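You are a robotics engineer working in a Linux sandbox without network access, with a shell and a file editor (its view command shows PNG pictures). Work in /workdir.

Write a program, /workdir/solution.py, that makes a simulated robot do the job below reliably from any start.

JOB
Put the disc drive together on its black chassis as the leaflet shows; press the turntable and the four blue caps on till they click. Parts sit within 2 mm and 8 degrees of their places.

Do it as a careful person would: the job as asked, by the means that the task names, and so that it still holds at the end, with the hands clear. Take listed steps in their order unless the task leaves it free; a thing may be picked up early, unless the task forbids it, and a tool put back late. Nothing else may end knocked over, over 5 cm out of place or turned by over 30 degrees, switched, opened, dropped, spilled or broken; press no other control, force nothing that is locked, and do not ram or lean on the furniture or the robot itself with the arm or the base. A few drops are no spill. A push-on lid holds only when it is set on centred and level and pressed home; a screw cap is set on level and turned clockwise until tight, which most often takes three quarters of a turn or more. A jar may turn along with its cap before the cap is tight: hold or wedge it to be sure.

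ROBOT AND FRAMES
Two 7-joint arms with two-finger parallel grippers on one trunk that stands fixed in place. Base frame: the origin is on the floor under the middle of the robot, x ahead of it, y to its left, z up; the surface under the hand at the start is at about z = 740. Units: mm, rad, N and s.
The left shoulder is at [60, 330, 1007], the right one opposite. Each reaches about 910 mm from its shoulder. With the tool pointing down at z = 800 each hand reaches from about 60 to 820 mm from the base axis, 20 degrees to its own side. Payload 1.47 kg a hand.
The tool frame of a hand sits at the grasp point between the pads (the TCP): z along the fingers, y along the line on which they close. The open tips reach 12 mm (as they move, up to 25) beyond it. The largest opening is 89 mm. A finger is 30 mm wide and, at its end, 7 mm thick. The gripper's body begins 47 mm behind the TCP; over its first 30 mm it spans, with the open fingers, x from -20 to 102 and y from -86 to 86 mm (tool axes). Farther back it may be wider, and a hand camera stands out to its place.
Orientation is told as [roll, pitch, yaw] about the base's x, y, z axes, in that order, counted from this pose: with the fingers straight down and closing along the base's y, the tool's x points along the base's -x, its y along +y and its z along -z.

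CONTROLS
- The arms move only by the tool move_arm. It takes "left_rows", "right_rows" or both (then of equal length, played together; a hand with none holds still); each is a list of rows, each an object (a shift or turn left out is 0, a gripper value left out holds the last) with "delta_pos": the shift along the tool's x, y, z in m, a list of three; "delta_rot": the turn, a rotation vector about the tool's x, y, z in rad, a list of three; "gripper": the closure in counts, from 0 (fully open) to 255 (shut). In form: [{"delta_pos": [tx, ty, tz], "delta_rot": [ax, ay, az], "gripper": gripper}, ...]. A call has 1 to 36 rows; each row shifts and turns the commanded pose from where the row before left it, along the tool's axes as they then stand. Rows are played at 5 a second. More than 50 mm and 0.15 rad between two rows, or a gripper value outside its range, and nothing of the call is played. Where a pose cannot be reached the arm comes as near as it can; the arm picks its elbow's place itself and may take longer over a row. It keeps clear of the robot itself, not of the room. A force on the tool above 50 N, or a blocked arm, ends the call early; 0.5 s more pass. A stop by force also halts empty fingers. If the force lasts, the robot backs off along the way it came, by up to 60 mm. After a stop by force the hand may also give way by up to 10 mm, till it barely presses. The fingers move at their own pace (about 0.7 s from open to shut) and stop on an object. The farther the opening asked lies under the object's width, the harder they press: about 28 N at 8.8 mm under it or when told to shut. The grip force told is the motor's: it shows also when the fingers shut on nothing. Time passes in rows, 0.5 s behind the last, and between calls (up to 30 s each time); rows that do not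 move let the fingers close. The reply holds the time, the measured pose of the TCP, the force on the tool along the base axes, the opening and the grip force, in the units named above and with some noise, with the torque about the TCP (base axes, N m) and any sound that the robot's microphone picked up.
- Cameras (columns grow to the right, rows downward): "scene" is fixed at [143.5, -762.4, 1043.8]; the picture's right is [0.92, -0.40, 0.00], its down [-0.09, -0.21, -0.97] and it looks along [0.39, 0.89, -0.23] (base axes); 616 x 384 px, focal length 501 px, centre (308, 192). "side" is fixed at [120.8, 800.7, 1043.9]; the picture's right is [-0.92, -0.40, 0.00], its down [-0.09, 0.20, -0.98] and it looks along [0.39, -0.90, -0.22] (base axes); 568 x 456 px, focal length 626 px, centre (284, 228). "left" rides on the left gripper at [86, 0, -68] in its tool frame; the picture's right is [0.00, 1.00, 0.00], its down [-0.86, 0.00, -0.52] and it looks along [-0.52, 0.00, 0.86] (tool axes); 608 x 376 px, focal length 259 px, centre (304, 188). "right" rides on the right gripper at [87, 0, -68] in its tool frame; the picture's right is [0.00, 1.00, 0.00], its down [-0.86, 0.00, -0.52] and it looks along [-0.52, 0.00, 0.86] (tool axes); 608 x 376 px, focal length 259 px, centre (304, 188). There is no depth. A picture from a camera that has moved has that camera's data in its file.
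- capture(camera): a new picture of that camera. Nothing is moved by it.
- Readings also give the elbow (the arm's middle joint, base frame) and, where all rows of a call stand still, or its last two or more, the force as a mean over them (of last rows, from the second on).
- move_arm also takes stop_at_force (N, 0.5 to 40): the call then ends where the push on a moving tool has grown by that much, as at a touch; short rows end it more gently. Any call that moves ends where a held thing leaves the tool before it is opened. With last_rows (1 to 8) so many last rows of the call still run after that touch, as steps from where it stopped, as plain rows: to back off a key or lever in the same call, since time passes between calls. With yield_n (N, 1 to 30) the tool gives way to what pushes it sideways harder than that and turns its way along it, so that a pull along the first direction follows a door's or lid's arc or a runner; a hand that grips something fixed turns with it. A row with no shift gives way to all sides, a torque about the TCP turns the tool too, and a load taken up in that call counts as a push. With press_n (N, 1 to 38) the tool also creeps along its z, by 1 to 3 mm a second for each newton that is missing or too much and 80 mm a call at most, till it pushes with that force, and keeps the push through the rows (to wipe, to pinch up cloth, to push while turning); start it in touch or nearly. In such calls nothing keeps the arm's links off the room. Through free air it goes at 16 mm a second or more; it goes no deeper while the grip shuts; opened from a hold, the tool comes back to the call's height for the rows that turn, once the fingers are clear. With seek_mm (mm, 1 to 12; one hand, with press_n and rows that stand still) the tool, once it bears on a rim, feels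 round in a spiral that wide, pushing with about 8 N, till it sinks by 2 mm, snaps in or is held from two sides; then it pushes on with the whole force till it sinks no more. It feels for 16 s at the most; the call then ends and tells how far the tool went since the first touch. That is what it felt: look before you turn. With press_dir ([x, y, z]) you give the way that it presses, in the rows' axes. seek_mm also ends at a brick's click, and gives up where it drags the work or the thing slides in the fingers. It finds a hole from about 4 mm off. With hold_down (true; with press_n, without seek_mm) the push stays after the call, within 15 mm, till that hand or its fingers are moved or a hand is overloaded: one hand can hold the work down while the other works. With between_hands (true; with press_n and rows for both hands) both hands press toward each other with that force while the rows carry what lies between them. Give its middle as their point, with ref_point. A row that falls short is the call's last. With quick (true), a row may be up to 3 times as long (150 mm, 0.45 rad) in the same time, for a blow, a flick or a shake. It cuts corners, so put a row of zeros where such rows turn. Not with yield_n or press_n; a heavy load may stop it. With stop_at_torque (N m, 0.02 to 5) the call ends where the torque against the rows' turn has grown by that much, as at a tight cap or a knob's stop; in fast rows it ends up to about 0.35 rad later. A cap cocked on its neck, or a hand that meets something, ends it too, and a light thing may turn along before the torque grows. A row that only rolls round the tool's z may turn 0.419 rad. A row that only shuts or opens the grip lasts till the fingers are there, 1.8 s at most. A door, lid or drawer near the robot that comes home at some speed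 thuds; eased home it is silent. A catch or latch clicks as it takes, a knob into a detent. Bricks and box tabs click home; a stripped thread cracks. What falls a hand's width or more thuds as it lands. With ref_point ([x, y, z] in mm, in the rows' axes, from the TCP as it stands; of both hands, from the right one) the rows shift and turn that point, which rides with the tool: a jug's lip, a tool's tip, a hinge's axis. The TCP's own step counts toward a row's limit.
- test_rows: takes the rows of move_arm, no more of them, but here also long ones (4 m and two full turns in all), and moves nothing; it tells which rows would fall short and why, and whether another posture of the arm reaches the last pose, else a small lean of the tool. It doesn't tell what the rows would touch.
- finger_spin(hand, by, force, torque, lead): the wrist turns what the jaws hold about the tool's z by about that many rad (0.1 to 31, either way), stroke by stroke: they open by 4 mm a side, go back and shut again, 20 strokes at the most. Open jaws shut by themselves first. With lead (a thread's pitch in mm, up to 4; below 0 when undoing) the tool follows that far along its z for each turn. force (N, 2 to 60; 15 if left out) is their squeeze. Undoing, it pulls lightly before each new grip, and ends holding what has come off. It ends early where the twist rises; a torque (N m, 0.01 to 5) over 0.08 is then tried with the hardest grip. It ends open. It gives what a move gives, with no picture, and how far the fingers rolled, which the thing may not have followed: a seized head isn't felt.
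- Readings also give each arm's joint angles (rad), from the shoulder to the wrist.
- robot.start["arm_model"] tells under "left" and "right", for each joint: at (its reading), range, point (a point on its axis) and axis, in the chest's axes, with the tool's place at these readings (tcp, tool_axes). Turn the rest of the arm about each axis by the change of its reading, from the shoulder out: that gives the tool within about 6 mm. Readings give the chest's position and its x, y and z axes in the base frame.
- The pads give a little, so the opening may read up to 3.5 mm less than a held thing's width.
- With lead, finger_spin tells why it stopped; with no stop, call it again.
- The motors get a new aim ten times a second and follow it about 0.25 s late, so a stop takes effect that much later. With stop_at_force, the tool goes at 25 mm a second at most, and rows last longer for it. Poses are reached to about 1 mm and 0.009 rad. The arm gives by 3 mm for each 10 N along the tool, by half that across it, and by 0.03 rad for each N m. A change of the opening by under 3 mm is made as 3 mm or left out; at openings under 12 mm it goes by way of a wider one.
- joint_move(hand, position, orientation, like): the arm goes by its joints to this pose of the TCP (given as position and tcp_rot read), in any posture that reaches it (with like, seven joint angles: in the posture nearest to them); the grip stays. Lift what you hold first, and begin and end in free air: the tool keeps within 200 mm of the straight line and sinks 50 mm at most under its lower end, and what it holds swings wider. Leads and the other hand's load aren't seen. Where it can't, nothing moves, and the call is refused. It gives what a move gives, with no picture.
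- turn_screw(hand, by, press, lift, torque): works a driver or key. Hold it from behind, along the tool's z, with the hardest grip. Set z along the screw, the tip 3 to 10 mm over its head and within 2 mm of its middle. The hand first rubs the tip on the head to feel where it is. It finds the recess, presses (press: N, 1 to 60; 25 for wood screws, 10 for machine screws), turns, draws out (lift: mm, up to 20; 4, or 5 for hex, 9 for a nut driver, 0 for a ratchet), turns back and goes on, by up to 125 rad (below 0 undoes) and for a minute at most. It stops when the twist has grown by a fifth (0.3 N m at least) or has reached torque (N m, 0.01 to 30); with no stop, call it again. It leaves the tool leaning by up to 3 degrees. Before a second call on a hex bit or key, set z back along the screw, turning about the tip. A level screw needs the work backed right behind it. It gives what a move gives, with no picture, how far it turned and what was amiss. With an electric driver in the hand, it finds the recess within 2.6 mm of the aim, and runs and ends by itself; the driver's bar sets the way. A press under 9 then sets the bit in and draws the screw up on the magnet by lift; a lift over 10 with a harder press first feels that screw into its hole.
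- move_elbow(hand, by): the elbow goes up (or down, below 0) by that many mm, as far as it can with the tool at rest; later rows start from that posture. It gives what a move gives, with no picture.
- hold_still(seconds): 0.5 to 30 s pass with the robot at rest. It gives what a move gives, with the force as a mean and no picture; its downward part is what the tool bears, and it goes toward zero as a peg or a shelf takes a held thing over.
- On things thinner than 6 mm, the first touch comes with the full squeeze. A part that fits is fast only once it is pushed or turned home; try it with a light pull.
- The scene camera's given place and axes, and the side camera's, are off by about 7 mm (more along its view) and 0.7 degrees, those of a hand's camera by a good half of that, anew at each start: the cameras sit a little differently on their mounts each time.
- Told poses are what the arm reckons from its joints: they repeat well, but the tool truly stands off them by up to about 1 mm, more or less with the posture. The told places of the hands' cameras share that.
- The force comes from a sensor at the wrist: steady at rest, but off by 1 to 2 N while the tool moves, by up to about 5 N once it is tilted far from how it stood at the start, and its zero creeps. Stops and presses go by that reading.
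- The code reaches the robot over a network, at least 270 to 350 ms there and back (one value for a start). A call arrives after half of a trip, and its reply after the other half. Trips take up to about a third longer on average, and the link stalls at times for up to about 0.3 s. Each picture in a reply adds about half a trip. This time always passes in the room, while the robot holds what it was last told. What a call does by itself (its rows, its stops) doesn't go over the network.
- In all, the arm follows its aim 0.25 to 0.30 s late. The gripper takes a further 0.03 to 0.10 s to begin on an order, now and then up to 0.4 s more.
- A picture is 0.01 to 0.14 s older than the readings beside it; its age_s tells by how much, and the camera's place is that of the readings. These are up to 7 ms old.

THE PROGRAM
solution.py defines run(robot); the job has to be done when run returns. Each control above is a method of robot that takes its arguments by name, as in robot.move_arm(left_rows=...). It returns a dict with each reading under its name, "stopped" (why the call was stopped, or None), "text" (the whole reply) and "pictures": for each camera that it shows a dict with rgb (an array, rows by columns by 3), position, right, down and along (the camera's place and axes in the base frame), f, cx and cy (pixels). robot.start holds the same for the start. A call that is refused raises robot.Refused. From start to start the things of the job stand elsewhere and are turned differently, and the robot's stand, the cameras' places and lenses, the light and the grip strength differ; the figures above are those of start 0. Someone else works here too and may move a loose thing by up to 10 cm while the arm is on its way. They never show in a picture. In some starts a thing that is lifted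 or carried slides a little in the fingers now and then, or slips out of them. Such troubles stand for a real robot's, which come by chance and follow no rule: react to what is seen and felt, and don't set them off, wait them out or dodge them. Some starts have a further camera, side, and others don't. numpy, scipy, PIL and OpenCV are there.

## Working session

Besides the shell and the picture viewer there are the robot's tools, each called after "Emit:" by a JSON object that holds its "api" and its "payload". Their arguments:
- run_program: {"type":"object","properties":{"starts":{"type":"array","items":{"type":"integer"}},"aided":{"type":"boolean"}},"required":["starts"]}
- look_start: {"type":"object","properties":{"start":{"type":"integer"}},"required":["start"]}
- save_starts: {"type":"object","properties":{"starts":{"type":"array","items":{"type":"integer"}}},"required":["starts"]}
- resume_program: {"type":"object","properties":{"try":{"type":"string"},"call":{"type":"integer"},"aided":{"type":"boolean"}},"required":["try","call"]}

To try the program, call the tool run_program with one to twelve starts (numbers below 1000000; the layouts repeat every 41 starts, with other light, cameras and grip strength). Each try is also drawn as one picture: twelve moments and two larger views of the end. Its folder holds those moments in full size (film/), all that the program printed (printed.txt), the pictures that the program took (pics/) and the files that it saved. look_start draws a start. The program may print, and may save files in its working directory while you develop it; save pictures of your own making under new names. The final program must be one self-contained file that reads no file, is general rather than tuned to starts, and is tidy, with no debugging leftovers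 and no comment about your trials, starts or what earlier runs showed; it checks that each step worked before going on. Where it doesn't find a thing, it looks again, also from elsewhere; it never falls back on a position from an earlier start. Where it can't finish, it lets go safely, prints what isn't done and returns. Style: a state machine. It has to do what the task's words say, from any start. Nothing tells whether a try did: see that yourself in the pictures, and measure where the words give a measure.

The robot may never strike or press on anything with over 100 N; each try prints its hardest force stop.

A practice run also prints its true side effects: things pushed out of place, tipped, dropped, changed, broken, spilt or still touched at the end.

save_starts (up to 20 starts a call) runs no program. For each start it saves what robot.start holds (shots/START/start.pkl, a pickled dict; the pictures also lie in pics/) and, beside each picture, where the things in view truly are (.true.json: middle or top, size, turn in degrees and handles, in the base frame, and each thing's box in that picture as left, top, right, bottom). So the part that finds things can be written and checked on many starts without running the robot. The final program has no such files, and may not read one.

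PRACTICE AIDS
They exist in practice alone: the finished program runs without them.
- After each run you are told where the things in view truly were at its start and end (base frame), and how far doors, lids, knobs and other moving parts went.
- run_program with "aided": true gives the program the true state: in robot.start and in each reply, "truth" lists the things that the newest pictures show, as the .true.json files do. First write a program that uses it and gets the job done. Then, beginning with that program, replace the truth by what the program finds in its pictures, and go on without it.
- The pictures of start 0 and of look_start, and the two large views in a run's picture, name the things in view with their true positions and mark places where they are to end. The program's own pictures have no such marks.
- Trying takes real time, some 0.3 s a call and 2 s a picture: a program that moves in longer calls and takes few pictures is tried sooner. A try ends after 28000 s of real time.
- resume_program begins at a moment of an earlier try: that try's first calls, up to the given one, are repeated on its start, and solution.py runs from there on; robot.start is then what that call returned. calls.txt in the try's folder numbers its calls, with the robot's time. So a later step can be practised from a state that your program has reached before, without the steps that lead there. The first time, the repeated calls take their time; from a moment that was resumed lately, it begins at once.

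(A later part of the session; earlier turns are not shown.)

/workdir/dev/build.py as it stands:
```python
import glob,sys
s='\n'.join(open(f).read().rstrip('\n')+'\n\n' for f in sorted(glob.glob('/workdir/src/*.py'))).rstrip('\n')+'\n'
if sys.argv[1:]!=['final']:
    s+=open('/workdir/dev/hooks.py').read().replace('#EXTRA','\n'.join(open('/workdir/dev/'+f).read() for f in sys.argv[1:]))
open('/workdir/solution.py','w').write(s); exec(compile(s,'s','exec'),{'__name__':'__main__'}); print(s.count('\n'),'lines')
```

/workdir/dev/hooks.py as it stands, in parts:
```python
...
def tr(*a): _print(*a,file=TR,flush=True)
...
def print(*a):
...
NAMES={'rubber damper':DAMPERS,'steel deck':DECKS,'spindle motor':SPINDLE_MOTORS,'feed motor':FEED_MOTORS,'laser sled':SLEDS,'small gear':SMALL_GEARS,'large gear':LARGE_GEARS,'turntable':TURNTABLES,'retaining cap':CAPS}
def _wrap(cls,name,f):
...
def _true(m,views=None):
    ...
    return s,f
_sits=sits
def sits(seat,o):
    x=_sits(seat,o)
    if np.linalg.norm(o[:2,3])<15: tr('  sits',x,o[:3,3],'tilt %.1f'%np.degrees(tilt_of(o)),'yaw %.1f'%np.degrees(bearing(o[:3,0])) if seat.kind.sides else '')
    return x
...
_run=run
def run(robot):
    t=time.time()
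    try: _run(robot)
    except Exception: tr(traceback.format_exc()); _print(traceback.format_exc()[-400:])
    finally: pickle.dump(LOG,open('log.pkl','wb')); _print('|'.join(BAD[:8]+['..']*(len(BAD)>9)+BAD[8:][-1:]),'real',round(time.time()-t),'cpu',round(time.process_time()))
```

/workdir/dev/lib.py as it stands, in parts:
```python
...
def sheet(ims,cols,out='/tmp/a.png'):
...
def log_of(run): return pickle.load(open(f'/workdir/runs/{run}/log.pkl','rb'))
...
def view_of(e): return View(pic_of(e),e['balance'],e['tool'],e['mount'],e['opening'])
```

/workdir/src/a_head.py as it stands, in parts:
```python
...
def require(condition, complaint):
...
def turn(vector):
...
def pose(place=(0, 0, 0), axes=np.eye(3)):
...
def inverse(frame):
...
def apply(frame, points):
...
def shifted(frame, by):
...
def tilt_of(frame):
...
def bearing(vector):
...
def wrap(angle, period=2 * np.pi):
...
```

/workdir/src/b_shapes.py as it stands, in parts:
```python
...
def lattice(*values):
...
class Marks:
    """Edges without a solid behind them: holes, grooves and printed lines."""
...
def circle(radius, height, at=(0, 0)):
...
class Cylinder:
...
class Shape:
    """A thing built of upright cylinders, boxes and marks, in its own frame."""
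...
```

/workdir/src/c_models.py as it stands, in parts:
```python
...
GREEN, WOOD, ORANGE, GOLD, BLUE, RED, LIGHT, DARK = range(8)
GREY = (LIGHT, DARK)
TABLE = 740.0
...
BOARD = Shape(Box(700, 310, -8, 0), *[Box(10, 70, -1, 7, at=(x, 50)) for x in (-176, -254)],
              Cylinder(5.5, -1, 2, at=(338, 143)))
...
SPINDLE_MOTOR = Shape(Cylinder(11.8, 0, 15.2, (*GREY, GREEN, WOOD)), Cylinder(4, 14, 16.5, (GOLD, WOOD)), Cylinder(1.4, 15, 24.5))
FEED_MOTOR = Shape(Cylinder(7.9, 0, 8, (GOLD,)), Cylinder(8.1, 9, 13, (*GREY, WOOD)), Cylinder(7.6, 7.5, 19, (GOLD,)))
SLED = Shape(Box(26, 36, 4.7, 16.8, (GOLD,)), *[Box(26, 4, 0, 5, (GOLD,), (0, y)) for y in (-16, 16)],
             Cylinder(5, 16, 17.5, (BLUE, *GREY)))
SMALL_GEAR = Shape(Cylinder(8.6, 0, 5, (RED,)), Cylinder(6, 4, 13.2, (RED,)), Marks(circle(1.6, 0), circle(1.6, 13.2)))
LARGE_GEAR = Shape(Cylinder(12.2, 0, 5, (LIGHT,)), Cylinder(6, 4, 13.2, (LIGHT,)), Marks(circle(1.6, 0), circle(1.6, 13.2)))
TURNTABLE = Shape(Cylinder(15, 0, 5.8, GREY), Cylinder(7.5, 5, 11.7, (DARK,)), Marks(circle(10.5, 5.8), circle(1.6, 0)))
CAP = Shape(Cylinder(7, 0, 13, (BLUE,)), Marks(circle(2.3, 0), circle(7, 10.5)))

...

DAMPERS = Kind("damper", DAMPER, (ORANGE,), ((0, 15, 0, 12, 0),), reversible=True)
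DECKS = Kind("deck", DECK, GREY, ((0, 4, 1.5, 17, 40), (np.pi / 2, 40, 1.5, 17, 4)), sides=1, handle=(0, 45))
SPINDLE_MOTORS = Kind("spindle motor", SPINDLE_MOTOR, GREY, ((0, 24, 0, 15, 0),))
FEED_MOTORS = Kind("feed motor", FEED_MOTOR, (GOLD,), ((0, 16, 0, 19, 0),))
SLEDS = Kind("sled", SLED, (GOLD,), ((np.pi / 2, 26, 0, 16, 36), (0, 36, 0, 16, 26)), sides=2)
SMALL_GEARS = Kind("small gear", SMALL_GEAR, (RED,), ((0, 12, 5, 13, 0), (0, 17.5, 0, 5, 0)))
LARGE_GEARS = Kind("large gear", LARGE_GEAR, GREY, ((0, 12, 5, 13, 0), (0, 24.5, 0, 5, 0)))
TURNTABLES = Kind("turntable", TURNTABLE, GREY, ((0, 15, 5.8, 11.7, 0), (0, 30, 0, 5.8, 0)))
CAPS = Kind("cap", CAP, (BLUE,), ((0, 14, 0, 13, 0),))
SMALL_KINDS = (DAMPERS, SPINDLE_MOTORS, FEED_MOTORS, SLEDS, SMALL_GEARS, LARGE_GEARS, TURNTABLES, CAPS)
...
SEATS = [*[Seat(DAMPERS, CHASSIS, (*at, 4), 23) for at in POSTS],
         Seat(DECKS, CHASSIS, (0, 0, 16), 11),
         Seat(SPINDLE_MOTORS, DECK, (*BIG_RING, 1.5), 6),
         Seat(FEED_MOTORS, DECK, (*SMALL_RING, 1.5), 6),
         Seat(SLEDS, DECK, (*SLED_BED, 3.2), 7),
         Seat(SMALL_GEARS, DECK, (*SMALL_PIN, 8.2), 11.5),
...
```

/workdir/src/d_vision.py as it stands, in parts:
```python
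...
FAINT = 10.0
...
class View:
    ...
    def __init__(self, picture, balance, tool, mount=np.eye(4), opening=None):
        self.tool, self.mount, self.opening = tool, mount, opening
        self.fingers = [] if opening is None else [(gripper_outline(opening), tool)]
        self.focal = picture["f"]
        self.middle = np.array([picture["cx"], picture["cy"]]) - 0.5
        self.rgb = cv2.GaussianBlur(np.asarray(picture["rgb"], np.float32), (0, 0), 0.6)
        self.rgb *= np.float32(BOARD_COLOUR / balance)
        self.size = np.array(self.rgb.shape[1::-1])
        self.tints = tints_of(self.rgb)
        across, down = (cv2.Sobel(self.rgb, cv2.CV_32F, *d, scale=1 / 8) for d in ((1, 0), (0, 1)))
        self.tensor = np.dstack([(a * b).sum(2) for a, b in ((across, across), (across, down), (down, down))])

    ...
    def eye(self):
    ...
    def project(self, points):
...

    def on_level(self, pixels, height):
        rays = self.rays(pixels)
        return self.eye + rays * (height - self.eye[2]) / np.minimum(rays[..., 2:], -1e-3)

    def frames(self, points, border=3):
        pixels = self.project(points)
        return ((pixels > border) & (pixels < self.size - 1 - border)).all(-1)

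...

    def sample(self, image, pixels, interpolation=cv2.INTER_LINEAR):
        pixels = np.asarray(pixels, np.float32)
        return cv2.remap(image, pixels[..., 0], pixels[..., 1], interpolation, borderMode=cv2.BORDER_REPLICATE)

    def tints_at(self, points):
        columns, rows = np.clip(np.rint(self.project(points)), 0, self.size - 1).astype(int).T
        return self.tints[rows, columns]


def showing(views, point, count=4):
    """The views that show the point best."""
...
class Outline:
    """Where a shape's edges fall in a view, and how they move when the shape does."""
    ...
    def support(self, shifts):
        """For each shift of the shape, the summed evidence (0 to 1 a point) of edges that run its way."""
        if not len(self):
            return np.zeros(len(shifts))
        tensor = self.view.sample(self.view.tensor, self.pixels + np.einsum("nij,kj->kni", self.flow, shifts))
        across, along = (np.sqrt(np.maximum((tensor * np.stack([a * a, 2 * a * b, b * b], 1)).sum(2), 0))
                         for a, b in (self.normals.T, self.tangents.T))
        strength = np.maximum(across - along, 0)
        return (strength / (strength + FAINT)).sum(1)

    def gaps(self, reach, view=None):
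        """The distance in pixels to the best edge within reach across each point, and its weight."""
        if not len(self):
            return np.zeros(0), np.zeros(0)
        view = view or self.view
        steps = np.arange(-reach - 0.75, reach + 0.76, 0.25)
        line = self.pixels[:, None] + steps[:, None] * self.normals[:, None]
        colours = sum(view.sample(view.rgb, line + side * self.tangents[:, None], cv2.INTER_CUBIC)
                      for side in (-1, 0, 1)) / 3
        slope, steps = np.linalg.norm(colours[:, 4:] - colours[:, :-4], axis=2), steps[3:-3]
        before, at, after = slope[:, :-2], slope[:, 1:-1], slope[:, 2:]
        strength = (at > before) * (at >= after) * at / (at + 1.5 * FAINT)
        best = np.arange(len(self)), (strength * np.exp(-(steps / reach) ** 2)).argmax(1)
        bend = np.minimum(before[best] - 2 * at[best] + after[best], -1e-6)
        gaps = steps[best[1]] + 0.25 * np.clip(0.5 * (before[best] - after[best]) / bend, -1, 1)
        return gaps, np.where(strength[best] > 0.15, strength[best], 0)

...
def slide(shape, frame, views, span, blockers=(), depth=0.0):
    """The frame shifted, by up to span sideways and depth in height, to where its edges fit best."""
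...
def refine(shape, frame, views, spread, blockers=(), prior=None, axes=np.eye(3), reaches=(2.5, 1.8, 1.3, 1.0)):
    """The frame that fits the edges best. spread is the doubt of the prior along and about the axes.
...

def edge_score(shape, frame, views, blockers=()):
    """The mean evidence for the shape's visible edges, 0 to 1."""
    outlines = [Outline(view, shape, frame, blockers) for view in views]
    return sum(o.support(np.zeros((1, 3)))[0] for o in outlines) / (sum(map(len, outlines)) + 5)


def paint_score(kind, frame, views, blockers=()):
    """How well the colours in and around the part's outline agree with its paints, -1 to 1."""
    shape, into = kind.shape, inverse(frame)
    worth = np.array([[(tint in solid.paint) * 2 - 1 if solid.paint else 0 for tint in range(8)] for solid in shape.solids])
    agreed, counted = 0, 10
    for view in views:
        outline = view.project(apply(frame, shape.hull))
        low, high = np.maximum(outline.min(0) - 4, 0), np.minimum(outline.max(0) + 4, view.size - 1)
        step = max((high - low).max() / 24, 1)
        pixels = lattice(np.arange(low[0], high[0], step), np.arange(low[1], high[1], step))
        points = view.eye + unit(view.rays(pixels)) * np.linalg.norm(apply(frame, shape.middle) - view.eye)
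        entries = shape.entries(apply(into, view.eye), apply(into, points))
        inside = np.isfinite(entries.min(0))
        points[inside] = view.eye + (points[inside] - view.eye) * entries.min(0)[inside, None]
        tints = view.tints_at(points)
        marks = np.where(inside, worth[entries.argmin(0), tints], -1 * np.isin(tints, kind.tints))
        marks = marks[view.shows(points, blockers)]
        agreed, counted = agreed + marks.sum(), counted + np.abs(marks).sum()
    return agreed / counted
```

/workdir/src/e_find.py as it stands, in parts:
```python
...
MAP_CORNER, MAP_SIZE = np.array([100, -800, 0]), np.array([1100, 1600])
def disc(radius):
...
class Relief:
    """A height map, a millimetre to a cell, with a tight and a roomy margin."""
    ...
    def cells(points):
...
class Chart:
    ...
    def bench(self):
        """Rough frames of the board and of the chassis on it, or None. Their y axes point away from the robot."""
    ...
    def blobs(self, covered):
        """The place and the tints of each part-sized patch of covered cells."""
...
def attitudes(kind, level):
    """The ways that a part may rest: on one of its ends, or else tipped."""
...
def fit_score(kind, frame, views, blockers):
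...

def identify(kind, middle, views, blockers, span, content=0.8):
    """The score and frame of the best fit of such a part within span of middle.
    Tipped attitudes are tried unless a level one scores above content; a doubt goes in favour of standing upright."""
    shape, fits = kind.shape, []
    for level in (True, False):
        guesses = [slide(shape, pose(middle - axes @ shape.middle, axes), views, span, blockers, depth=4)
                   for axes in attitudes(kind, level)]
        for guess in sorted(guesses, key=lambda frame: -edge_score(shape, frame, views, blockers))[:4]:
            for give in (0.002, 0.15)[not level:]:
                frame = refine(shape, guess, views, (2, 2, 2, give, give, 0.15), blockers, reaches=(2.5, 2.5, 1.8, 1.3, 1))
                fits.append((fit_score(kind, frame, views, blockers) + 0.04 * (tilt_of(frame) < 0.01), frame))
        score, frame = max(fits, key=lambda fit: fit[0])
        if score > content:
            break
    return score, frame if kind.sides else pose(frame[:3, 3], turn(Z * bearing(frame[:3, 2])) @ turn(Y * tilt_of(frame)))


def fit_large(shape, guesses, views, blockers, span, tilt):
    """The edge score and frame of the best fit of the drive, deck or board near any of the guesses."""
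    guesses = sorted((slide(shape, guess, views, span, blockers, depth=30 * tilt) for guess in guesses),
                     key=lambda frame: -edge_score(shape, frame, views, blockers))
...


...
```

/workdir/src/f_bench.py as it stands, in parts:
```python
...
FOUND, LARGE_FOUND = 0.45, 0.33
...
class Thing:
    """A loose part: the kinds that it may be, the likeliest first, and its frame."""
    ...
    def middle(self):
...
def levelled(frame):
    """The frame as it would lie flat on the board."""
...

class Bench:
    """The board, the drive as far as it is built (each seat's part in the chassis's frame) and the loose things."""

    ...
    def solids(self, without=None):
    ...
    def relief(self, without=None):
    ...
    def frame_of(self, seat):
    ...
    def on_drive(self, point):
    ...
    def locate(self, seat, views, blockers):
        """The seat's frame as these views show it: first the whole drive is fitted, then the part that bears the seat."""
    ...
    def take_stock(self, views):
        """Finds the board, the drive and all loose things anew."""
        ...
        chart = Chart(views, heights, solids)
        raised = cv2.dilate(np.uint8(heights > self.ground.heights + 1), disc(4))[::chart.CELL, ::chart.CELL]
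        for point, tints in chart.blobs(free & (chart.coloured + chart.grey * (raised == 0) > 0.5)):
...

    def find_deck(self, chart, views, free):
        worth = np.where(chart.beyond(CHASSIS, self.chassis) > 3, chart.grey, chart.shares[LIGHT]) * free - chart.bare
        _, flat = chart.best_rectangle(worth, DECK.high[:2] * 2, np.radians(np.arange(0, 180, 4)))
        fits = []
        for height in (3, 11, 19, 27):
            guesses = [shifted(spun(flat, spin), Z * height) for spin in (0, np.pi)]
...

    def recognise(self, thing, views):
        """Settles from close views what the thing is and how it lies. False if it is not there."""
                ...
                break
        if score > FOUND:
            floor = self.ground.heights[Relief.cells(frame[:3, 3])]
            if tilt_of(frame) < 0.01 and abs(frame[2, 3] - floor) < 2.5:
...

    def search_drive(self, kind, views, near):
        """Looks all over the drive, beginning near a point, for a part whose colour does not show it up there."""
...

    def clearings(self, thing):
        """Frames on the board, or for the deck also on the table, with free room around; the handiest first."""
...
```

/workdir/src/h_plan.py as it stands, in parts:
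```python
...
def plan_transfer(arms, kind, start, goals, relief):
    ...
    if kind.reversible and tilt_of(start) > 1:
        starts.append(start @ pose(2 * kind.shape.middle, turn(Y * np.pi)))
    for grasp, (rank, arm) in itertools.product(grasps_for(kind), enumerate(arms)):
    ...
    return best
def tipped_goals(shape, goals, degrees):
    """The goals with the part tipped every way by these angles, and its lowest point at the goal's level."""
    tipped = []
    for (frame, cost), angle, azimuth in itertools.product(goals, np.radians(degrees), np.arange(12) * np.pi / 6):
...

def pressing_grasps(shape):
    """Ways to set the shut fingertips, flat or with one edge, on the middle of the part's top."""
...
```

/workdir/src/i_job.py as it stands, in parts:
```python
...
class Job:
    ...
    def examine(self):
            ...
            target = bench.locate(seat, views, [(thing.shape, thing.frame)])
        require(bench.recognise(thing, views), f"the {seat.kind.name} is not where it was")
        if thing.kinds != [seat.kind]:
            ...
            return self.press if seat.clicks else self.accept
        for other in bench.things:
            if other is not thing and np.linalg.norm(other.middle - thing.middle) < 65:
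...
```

```bash
cd /workdir; cat > dev/ed.py <<'EOF'
def sub(f,a,b):
    f='/workdir/src/'+f if '/' not in f else f
    s=open(f).read(); assert s.count(a)==1,(f,a,s.count(a)); open(f,'w').write(s.replace(a,b))
def between(f,a,b,new):
    f='/workdir/src/'+f if '/' not in f else f
    s=open(f).read(); assert s.count(a)==1,(f,a,s.count(a)); i=s.index(a); j=s.index(b,i+1) if b else len(s); open(f,'w').write(s[:i]+new+s[j:])
EOF
cd dev; python - <<'EOF'
from ed import *
between('c_models.py','FEED_MOTOR = Shape','SLED = ','FEED_MOTOR = Shape(Cylinder(7.9, 0, 7.6, (GOLD, ORANGE)), Cylinder(7.4, 7, 18.8, (GOLD, ORANGE)))\n')
sub('c_models.py','DAMPER, (ORANGE,), (','DAMPER, (ORANGE, RED), (')
sub('c_models.py','FEED_MOTOR, (GOLD,), (','FEED_MOTOR, (GOLD, ORANGE), (')
between('d_vision.py','        tensor = self.view.sample(self.view.tensor','    def gaps(','''        columns, rows = (np.float32(self.pixels[:, i] + shifts @ self.flow[:, i].T) for i in range(2))
        xx, xy, yy = (cv2.remap(image, columns, rows, cv2.INTER_LINEAR) for image in self.view.tensor)
        a, b = np.float32(self.normals.T)
        across = np.maximum(xx * (a * a) + xy * (2 * a * b) + yy * (b * b), 0)
        strength = np.maximum(np.sqrt(across) - np.sqrt(np.abs(xx + yy - across)), 0)
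        return (strength / (strength + FAINT)).sum(1)

''')
sub('d_vision.py','self.tensor = np.dstack([(a * b).sum(2) for a, b in ((across, across), (across, down), (down, down))])','self.tensor = [(a * b).sum(2) for a, b in ((across, across), (across, down), (down, down))]')
between('d_vision.py','    def sample(self, image','    def tints_at','''    def colours_at(self, pixels):
        pixels = np.float32(pixels)
        return cv2.remap(self.rgb, pixels[..., 0], pixels[..., 1], cv2.INTER_CUBIC, borderMode=cv2.BORDER_REPLICATE)

''')
between('d_vision.py','        colours = sum(view.sample','        slope, steps','''        colours = sum(view.colours_at(line + side * self.tangents[:, None]) for side in (-1, 0, 1)) / 3
''')
between('d_vision.py','    def on_level(','    def frames(','')
between('d_vision.py','def edge_score(','def paint_score','''def edge_evidence(shape, frame, views, blockers=()):
    """The summed evidence for the points of the shape's visible edges, and their number."""
    outlines = [Outline(view, shape, frame, blockers) for view in views]
    return sum(o.support(np.zeros((1, 3)))[0] for o in outlines), sum(map(len, outlines))


def edge_score(shape, frame, views, blockers=()):
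    evidence, count = edge_evidence(shape, frame, views, blockers)
    return evidence / (count + 5)


''')
between('e_find.py','def identify(','def fit_large','''def resting(shape, foot, axes):
    """The frame with these axes that has the shape's middle over the foot and its lowest point level with it."""
    return pose(foot - np.r_[(axes @ shape.middle)[:2], (shape.hull @ axes[2]).min()], axes)


def end_for_end(kind, frame):
    return frame @ pose(Z * sum(kind.holds[0][2:4]), turn(Y * np.pi))


def right_way_round(kind, frame, views, blockers):
    """Of the frame and its reverse, the one that explains more edges: the two ends of some parts look much alike."""
    def gain(frame):
        evidence, count = edge_evidence(kind.shape, frame, views, blockers)
        return evidence - 0.25 * count + 4 * frame[2, 2]
    if kind.reversible:
        return frame if frame[2, 2] > 0 else end_for_end(kind, frame)
    give = 0.1 if abs(frame[2, 2]) < 0.999 else 0.002
    return max(frame, refine(kind.shape, end_for_end(kind, frame), views, (2, 2, 2, give, give, 0.1), blockers), key=gain)


def identify(kinds, foot, views, blockers, span, content=0.78):
    """The best fits (score, kind, frame) of these kinds of part on a foot within span of this one, the best first.
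    Tipped attitudes are tried unless a level one scores above content; a doubt goes in favour of standing upright."""
    best = dict.fromkeys(kinds, (-1, None))
    for level in (True, False):
        for kind in kinds:
            shape = kind.shape
            guesses = [slide(shape, resting(shape, foot, axes), views, span, blockers, depth=5) for axes in attitudes(kind, level)]
            for guess in sorted(guesses, key=lambda frame: -edge_score(shape, frame, views, blockers))[:4]:
                for give in (0.002, 0.15)[not level:]:
                    frame = refine(shape, guess, views, (2, 2, 2, give, give, 0.15), blockers, reaches=(2.5, 2.5, 1.8, 1.3, 1))
                    score = fit_score(kind, frame, views, blockers) + 0.05 * (tilt_of(frame) < 0.01)
                    best[kind] = max(best[kind], (score, frame), key=lambda fit: fit[0])
        if max(score for score, _ in best.values()) > content:
            break
    fits = []
    for kind, (score, frame) in best.items():
        frame = right_way_round(kind, frame, views, blockers)
        if not kind.sides:
            frame = pose(frame[:3, 3], turn(Z * bearing(frame[:3, 2])) @ turn(Y * tilt_of(frame)))
        fits.append((score, kind, frame))
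    return sorted(fits, key=lambda fit: -fit[0])


''')
sub('h_plan.py','starts.append(start @ pose(2 * kind.shape.middle, turn(Y * np.pi)))','starts.append(end_for_end(kind, start))')
between('h_plan.py','    tipped = []','def pressing_grasps','''    return [(resting(shape, frame[:3, 3], turn(Z * azimuth) @ turn(Y * angle)), cost + 2 * angle)
            for frame, cost in goals for angle in np.radians(degrees) for azimuth in np.arange(12) * np.pi / 6]


''')
between('f_bench.py','        raised = cv2','    def find_deck','''        raised = cv2.dilate(np.uint8(heights > TABLE + 9), disc(5))[::chart.CELL, ::chart.CELL]
        floors = cv2.erode(heights, disc(3))
        for point, tints in chart.blobs(free & (chart.coloured + chart.grey * (raised == 0) > 0.5)):
            kinds = [kind for kind in SMALL_KINDS if set(kind.tints) & set(tints)]
            if kinds and not any(seat.kind in kinds and np.linalg.norm((self.frame_of(seat)[:3, 3] - point)[:2]) < 12
                                 for seat in self.built):
                foot = footing(point, floors[Relief.cells(point)])
                fits = identify(kinds, foot, showing(views, foot + 10 * Z), solids, 6, content=0.6)
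                if fits[0][0] > FOUND - 0.1:
                    self.things.append(Thing([kind for _, kind, _ in fits], fits[0][2]))

''')
sub('f_bench.py','class Bench:','''def footing(point, height):
    """A point at this height; one that is about as low as the board is put midway between board and table."""
    return np.r_[point[:2], height if height > TABLE + 11 else TABLE + 4]


def sits(seat, offset):
    """Whether a part at this offset from its seat is in it, or waits there to be pressed home."""
    twist = wrap(bearing(offset[:3, 0]), 2 * np.pi / seat.kind.sides) if seat.kind.sides else 0
    return (np.linalg.norm(offset[:2, 3]) < 2 and -2.5 < offset[2, 3] < 2 + 3 * seat.clicks and abs(twist) < 0.11
            and tilt_of(offset) < (0.03 if seat.kind is DECKS else 0.11))


class Bench:''')
between('i_job.py','def sits(','def run(robot)','')
between('f_bench.py','        fits = []\n        for height in (0, 8','        if score > FOUND:\n','''        fits, foot = [], footing(thing.middle, apply(thing.frame, thing.shape.hull)[:, 2].min())
        for height in (0, 9, 18, 27) if self.on_drive(foot) else (0,):
            fits += identify(thing.kinds, foot + Z * height, views, blockers, 6)
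            score, kind, frame = max(fits, key=lambda fit: fit[0])
            if score > FOUND + 0.15:
                break
''')
between('f_bench.py','    def search_drive','    def clearings','''    def confirm(self, seat, thing, target, views):
        """Whether the views bear out that the thing, which is thought to be at the target, sits level in its seat."""
        if np.linalg.norm((thing.frame - target)[:3, 3]) > 6 or seat.kind is DECKS:
            return False
        shape, blockers = seat.kind.shape, self.solids(thing)
        frame = slide(shape, shifted(target, 2 * seat.clicks * Z), views, 1.5, blockers, depth=2.7)
        frame = refine(shape, frame, views, (1, 1, 1, 0.002, 0.002, 0.05), blockers, reaches=(2, 1.3, 1))
        confirmed = sits(seat, inverse(target) @ frame) and fit_score(seat.kind, frame, views, blockers) > FOUND + 0.05
        if confirmed:
            thing.kinds, thing.frame = [seat.kind], frame
        return confirmed

    def search_drive(self, kind, views, near):
        """Looks all over the drive, beginning near a point, for a part whose colour does not show it up there."""
        floors, fits = cv2.erode(self.relief().heights, disc(3)), []
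        tiles = apply(self.chassis, lattice(np.arange(-66, 67, 22), np.arange(-50, 51, 20), [0]))
        for tile in sorted(tiles, key=lambda tile: np.linalg.norm(tile - near)):
            fits += identify([kind], np.r_[tile[:2], floors[Relief.cells(tile)] + 3], views, self.solids(), 11, content=0.6)
            if fits[-1][0] > 0.6:
                break
        score, _, frame = max(fits, key=lambda fit: fit[0])
        require(score > FOUND, f"no {kind.name} is in sight")
        self.things.append(Thing([kind], frame))

''')
between('i_job.py','        require(bench.recognise(thing, views)','        for other in bench','''        if not bench.confirm(seat, thing, target, views):
            require(bench.recognise(thing, views), f"the {seat.kind.name} is not where it was")
        if thing.kinds != [seat.kind]:
            return self.choose
        if sits(seat, inverse(target) @ thing.frame):
            return self.press if seat.clicks else self.accept
''')
sub('/workdir/dev/hooks.py',"_sits=sits\n","""def _confirm(old,b,seat,thing,target,views):
    ok=old(b,seat,thing,target,views); STATE['quiet']=ok
    if ok: k=seat.kind; B=b.solids(thing); o=inverse(target)@thing.frame; tr('  confirmed',k.name,o[:3,3],'e%.2f p%.2f'%(edge_score(k.shape,thing.frame,views,B),paint_score(k,thing.frame,views,B)),_true(thing.middle,views))
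    return ok
_wrap(Bench,'confirm',_confirm)
_sits=sits
""")
sub('/workdir/dev/hooks.py',"if np.linalg.norm(o[:2,3])<15: tr(","if np.linalg.norm(o[:2,3])<15 and (not x or seat.kind is DECKS): tr(")
EOF
cat >> lib.py <<'EOF'
KN={k.name:k for k in NAMES.values()}
def bench_of(e,chart=None):
    B=Bench.__new__(Bench); B.board,B.chassis=e['board'],e['chassis']; B.built={SEATS[s]:f for s,f in e['built'].items()}
    B.things=[Thing([KN[k] for k in K],f) for K,f in e['things']]; B.ground=Relief(np.full(MAP_SIZE,740.),[(BOARD,levelled(B.board))]); return B
def groups(L,state):
    out=[]
    for i,e in enumerate(L):
        if e['state']==state:
            if out and out[-1][-1]==i-1 and (state=='survey' and len(out[-1])<12 or state!='survey' and len(out[-1])<3): out[-1].append(i)
            else: out.append([i])
    return out
def truths(E): return [t for t in {(t['name'],tuple(t['centre'])):t for e in E for t in e['truth'] or []}.values() if t['name'] in NAMES]
EOF
cat > s3.py <<'EOF'
# replay surveys: s3.py [-a] runs
import os; os.environ['OMP_NUM_THREADS']=os.environ['OPENBLAS_NUM_THREADS']='1'
from lib import *
import time
for run in [a for a in sys.argv[1:] if a!='-a']:
    L=log_of(run)
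    for G in groups(L,'survey')[:None if '-a' in sys.argv else 1]:
        E=[L[i] for i in G]; V=[view_of(e) for e in E]; B=bench_of(E[-1]); t0=time.time(); B.take_stock(V); T=truths(E); out=[]
        for th in B.things:
            t=min(T,key=lambda t:np.linalg.norm(t['centre']-th.middle)); d=np.linalg.norm(t['centre']-th.middle); S=showing(V,th.middle); sc=fit_score(th.kinds[0],th.frame,S,B.solids(th))
            if NAMES[t['name']] is not th.kinds[0] or d>3 or abs(np.degrees(tilt_of(th.frame))-t['tilt'])>10 or sc<.5: out.append('%s %.2f t%.0f~%s d%.0f t%d'%(th.kinds[0].name,sc,np.degrees(tilt_of(th.frame)),t['name'],d,t['tilt'])+(str(th.middle.round()) if d>9 else ''))
        out+=['MISSED %s %s'%(t['name'],t['centre']) for t in T if all(np.linalg.norm(t['centre']-apply(f,s.middle))>12 for s,f in B.solids())]
        print(run,G[0],len(B.things),len(B.built),'%.0fs'%(time.time()-t0),'; '.join(out),flush=True)
EOF
(python s3.py -a 011_start86 011_start103 & python s3.py 011_start91 011_start108; wait) 2>&1 | cut -c1-400
```

```text
011_start86 8 15 0 18s 
011_start91 8 15 0 33s 
011_start86 53 13 2 20s 
011_start86 122 9 6 16s 
011_start108 8 15 0 53s 
011_start103 8 15 0 37s turntable 0.58 t0~turntable d2 t32; cap 0.66 t0~retaining cap d2 t87; cap 0.63 t12~retaining cap d2 t87
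011_start103 69 10 5 25s turntable 0.56 t0~turntable d4 t32; cap 0.59 t0~retaining cap d2 t87; cap 0.69 t0~retaining cap d2 t87
011_start103 124 7 8 17s cap 0.89 t8~retaining cap d1 t87; cap 0.39 t0~retaining cap d11 t87[ 702. -228.  755.]
```

```bash
cd /workdir/dev; cat > s4.py <<'EOF'
# replay examines: s4.py runs
import os; os.environ['OMP_NUM_THREADS']=os.environ['OPENBLAS_NUM_THREADS']='1'
from lib import *
import time
for run in sys.argv[1:]:
    L=log_of(run); t0=time.time(); S=[]; C=[]
    for G in groups(L,'examine'):
        E=[L[i] for i in G]; V=[view_of(e) for e in E]; e=E[0]; B=bench_of(e); T=truths(E); seat=SEATS[e['seat']]
        if len(G)<3 or not T: continue
        th=min(B.things,key=lambda t:np.abs(t.frame-e['thing'][1]).max()); target=B.frame_of(seat)
        try:
            if B.on_drive(th.middle): target=B.locate(seat,V,[(th.shape,th.frame)])
        except Mishap: print(run,G[0],'no chassis'); continue
        c=B.confirm(seat,th,target,V); ok=c or B.recognise(th,V); k=th.kinds[0]
        t=min(T,key=lambda t:np.linalg.norm(t['centre']-th.middle)); d=th.middle-t['centre']; sc=fit_score(k,th.frame,V,B.solids(th)); tl=np.degrees(tilt_of(th.frame))
        (C if c else S).append('%s%.2f'%(k.name[:2],sc))
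        near=np.linalg.norm(th.middle-apply(target,k.shape.middle))<8
        if not ok or NAMES[t['name']] is not k or np.abs(d).max()>1.6 or abs(tl-t['tilt'])>3 or near and not c and k is not DECKS: print(run[4:],G[0],ok,c,k.name,'%.2f t%.0f~%s t%d'%(sc,tl,t['name'],t['tilt']),d,(inverse(target)@th.frame)[:3,3] if near else '',flush=True)
    print(run,'%.0fs'%(time.time()-t0),'low loose',sorted(S,key=lambda s:s[2:])[:6],'low seated',sorted(C,key=lambda s:s[2:])[:6])
EOF
(python s4.py 011_start86 011_start103 & python s4.py 011_start91 011_start108; wait) 2>&1 | cut -c1-200
```

```text
start86 50 False False damper 0.02 t0~rubber damper t0 [-32.06 -35.31   0.03] 
start91 66 False False spindle motor 0.02 t180~small gear t0 [49.55 -6.    4.96] 
start86 134 True False feed motor 0.81 t0~feed motor t0 [-0.32 -0.29  0.27] [-0.97  0.15 -0.22]
start86 209 True True large gear 0.58 t0~large gear t0 [0.38 0.59 1.8 ] [-0.35  0.44  0.78]
011_start91 75s low loose ['sp0.02', 'sm0.59', 'fe0.63', 'fe0.66', 'la0.67', 'fe0.75'] low seated ['la0.58', 'la0.60', 'sp0.65', 'sm0.66', 'sm0.68', 'tu0.70']
start108 108 False False spindle motor 0.14 t0~retaining cap t0 [ 58.28 -23.98  -1.03] 
start108 167 True False feed motor 0.59 t0~feed motor t0 [0.06 0.46 0.06] [0.02 0.11 0.27]
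start108 196 True True small gear 0.61 t0~small gear t0 [ 0.98 -0.27  1.67] [0.   0.65 1.05]
start108 205 True True large gear 0.53 t0~large gear t0 [ 1.02 -0.77  1.81] [-0.01  0.54  0.71]
start108 253 True True large gear 0.57 t0~large gear t0 [0.56 0.27 1.66] [0.02 0.31 0.91]
011_start86 65s low loose ['da0.02', 'sm0.61', 'la0.64', 'fe0.72', 'fe0.73', 'fe0.81'] low seated ['la0.56', 'la0.58', 'sp0.63', 'sm0.65', 'sm0.66', 'tu0.69']
011_start103 88s low loose ['sp0.60', 'la0.60', 'sm0.62', 'sp0.63', 'la0.68', 'ca0.68'] low seated ['la0.56', 'la0.57', 'sm0.64', 'sm0.67', 'sp0.68', 'tu0.69']
011_start108 91s low loose ['sp0.14', 'la0.49', 'fe0.57', 'fe0.59', 'sm0.61', 'fe0.66'] low seated ['la0.53', 'la0.57', 'fe0.59', 'sm0.61', 'sm0.61', 'fe0.62']
```

```bash
cd /workdir/dev; cat > v4.py <<'EOF'
from lib import *
# v4.py kind runs : overlay of the fit on the examine views
ims=[]; k=KN[sys.argv[1]]
for run in sys.argv[2:]:
    L=log_of(run); G=[g for g in groups(L,'examine') if SEATS[L[g[0]]['seat']].kind is k][:2]
    for g in G:
        V=[view_of(L[i]) for i in g]; e=L[g[0]]; B=bench_of(e); th=min(B.things,key=lambda t:np.abs(t.frame-e['thing'][1]).max()); B.recognise(th,V)
        for v in V[:2]:
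            h=int(v.focal*19/np.linalg.norm(th.middle-v.eye)); u=v.project(th.middle); im=cv2.resize(cv2.getRectSubPix(v.rgb,(2*h,2*h),tuple(map(float,u))),(300,300),interpolation=cv2.INTER_CUBIC).clip(0,255).astype('u1')
            for p in (Outline(v,k.shape,th.frame).pixels-u)*150/h+149.5: cv2.circle(im,tuple(np.int32(p)),1,(0,0,255) if k is SMALL_GEARS else (255,0,255),-1)
            ims.append(im)
sheet(ims,4)
EOF
rm -f /tmp/a.png; python v4.py "large gear" 011_start86 011_start108; cp /tmp/a.png /tmp/b.png; python v4.py "small gear" 011_start86; python -c "
import cv2,numpy as np; cv2.imwrite('/tmp/a.png',np.vstack([cv2.imread('/tmp/b.png'),cv2.imread('/tmp/a.png')]))"
```

```text
(no output)
```

View /tmp/a.png

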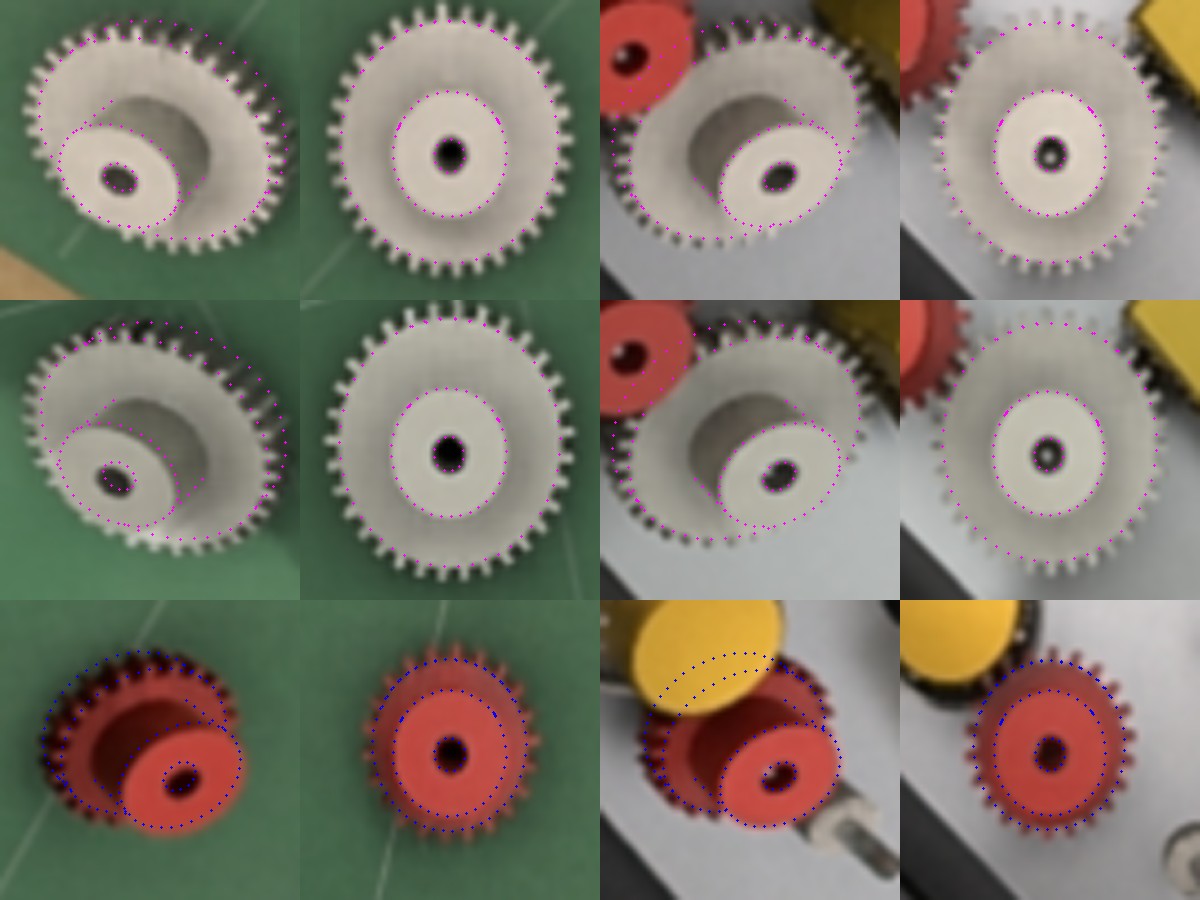

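```bash
cd /workdir/dev; cat > v5.py <<'EOF'
import os; os.environ['OMP_NUM_THREADS']=os.environ['OPENBLAS_NUM_THREADS']='1'
from lib import *
LOGS=[log_of(r) for r in sys.argv[1:]]
def cases(k):
    out=[]
    for L in LOGS:
        for g in groups(L,'examine'):
            if g[-1]+1<len(L) and (e:=L[g[-1]+1])['state']=='pick' and e['thing'][0]==[k.name] and tilt_of(e['thing'][1])<.01 and e['thing'][1][2,3]<750:
                F=e['thing'][1].copy(); F[2,3]=748 if F[2,3]>744 else 740; out.append((F,[view_of(L[i]) for i in g+[g[-1]+1]]))
    return out[:5]
def scan(k,make,p):
    C=cases(k); p=np.array(p,float)
    def f(p):
        M=make(*p); return np.mean([edge_score(M,F,V) for F,V in C])
    M=k.shape; print(k.name,len(C),'old %.3f'%np.mean([edge_score(M,F,V) for F,V in C]),end=' ')
    for it in range(3):
        C=[(refine(make(*p),F,V,(2,2,.01,.001,.001,.05)),V) for F,V in C]
        for i in range(len(p)): p[i]+=max(np.arange(-.6,.61,.15),key=lambda d:f(p+d*np.eye(len(p))[i]))
    M=make(*p); print(p,'new %.3f'%f(p),'free dz',np.array([refine(M,F,V,(2,2,2,.001,.001,.05))[2,3]-F[2,3] for F,V in C]))
gear=lambda r,h,R,H,o:Shape(Cylinder(r,0,h),Cylinder(R,h,H),Marks(circle(o,H)))
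scan(LARGE_GEARS,gear,(12.2,5,6,13.2,1.6)); scan(SMALL_GEARS,gear,(8.6,5,6,13.2,1.6))
scan(TURNTABLES,lambda r,h,R,H,m:Shape(Cylinder(r,0,h),Cylinder(R,h,H),Marks(circle(m,h))),(15,5.8,7.5,11.7,10.5))
scan(CAPS,lambda r,h,g:Shape(Cylinder(r,0,h),Marks(circle(r,g))),(7,13,10.5))
scan(FEED_MOTORS,lambda r,h,R,H:Shape(Cylinder(r,0,h),Cylinder(R,7,H)),(7.9,7.6,7.4,18.8))
scan(DAMPERS,lambda r,h,n,g,H,o:Shape(Cylinder(r,0,h),Cylinder(n,h,g),Cylinder(r,g,H),Marks(circle(o,H))),(7.5,3.5,6,8.5,12.3,2.1))
scan(SPINDLE_MOTORS,lambda r,h,R,H,s,S:Shape(Cylinder(r,0,h),Cylinder(R,h,H),Cylinder(s,H,S)),(11.8,15.2,4,16.5,1.4,24.5))
EOF
python v5.py 011_start{86,91,103,108}
```

```text
large gear 4 old 0.479 [11.9   6.05  6.   13.8   1.6 ] new 0.568 free dz [-0.01 -0.24 -0.41  0.48]
small gear 5 old 0.463 [ 8.3   5.75  6.   13.65  1.6 ] new 0.508 free dz [ 0.18 -0.14 -0.24 -0.07  0.38]
turntable 4 old 0.635 [14.4   5.8   7.05 12.   10.35] new 0.673 free dz [ 0.42  0.   -0.13  0.56]
cap 5 old 0.599 [ 6.55 13.75 12.3 ] new 0.678 free dz [0.54 0.27 0.57 0.4  0.5 ]
feed motor 5 old 0.568 [ 7.15  6.85  7.4  18.95] new 0.598 free dz [ 0.18  0.41  0.36 -0.41 -0.51]
damper 5 old 0.644 [ 7.65  4.55  4.65  6.7  12.6   2.25] new 0.658 free dz [-0.    0.19  0.2   0.04  0.22]
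spindle motor 4 old 0.606 [11.65 15.8   4.15 16.95  1.4  23.9 ] new 0.617 free dz [ 0.29 -0.06 -0.2   0.65]
```

```bash
cd /workdir/dev; python - <<'EOF'
from ed import *
between('c_models.py','SMALL_GEAR = Shape','CAP = Shape','''SMALL_GEAR = Shape(Cylinder(8.4, 0, 5.6, (RED,)), Cylinder(6, 5.6, 13.5, (RED,)), Marks(circle(1.6, 0), circle(1.6, 13.5)))
LARGE_GEAR = Shape(Cylinder(12, 0, 5.8, (LIGHT,)), Cylinder(6, 5.8, 13.6, (LIGHT,)), Marks(circle(1.6, 0), circle(1.6, 13.6)))
TURNTABLE = Shape(Cylinder(14.7, 0, 5.8, GREY), Cylinder(7.3, 5.8, 11.8, (DARK,)), Marks(circle(10.4, 5.8), circle(1.6, 0)))
''')
sub('c_models.py','((0, 12, 5, 13, 0), (0, 17.5, 0, 5, 0))','((0, 12, 5.5, 13.5, 0), (0, 17.5, 0, 5.5, 0))')
sub('c_models.py','((0, 12, 5, 13, 0), (0, 24.5, 0, 5, 0))','((0, 12, 5.5, 13.5, 0), (0, 24.5, 0, 5.5, 0))')
sub('/workdir/dev/build.py',"    s+=open","    s='import os; os.environ[\"OMP_NUM_THREADS\"]=os.environ[\"OPENBLAS_NUM_THREADS\"]=\"1\"; import cv2; cv2.setNumThreads(1)\\n'+s\n    s+=open")
EOF
cd ..; python dev/build.py; (timeout 570 python dev/fake.py 11 0.04 1 2>&1 | tail -5 & timeout 570 python dev/fake.py 38 0.04 2 2>&1 | tail -5; wait); grep -E '^\*\*|^!!' /tmp/fake11/trace.txt | head -20;  grep -E '^\*\*|^!!' /tmp/fake38/trace.txt | head -20
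```

```text
1682 lines
103:damper slid in fingers.|250:damper is not where it was.|476:spindle motor slid in fingers.|619:held thing left tool.|755:turntable is not where it was.|1104:The drive is assembled. real 283 cpu 280
38 clock 1104 undone []
**slip
!! Trying again: the damper slid in the fingers.
**drop
!! Trying again: the held thing left the tool.
**drop
!! Trying again: the held thing left the tool.
!! Trying again: the spindle motor is not where it was.
**slip
!! Trying again: the damper slid in the fingers.
**moved
!! Trying again: the damper is not where it was.
**slip
!! Trying again: the spindle motor slid in the fingers.
**slip
**drop
!! Trying again: the held thing left the tool.
**moved
!! Trying again: the turntable is not where it was.
!! The drive is assembled.
```

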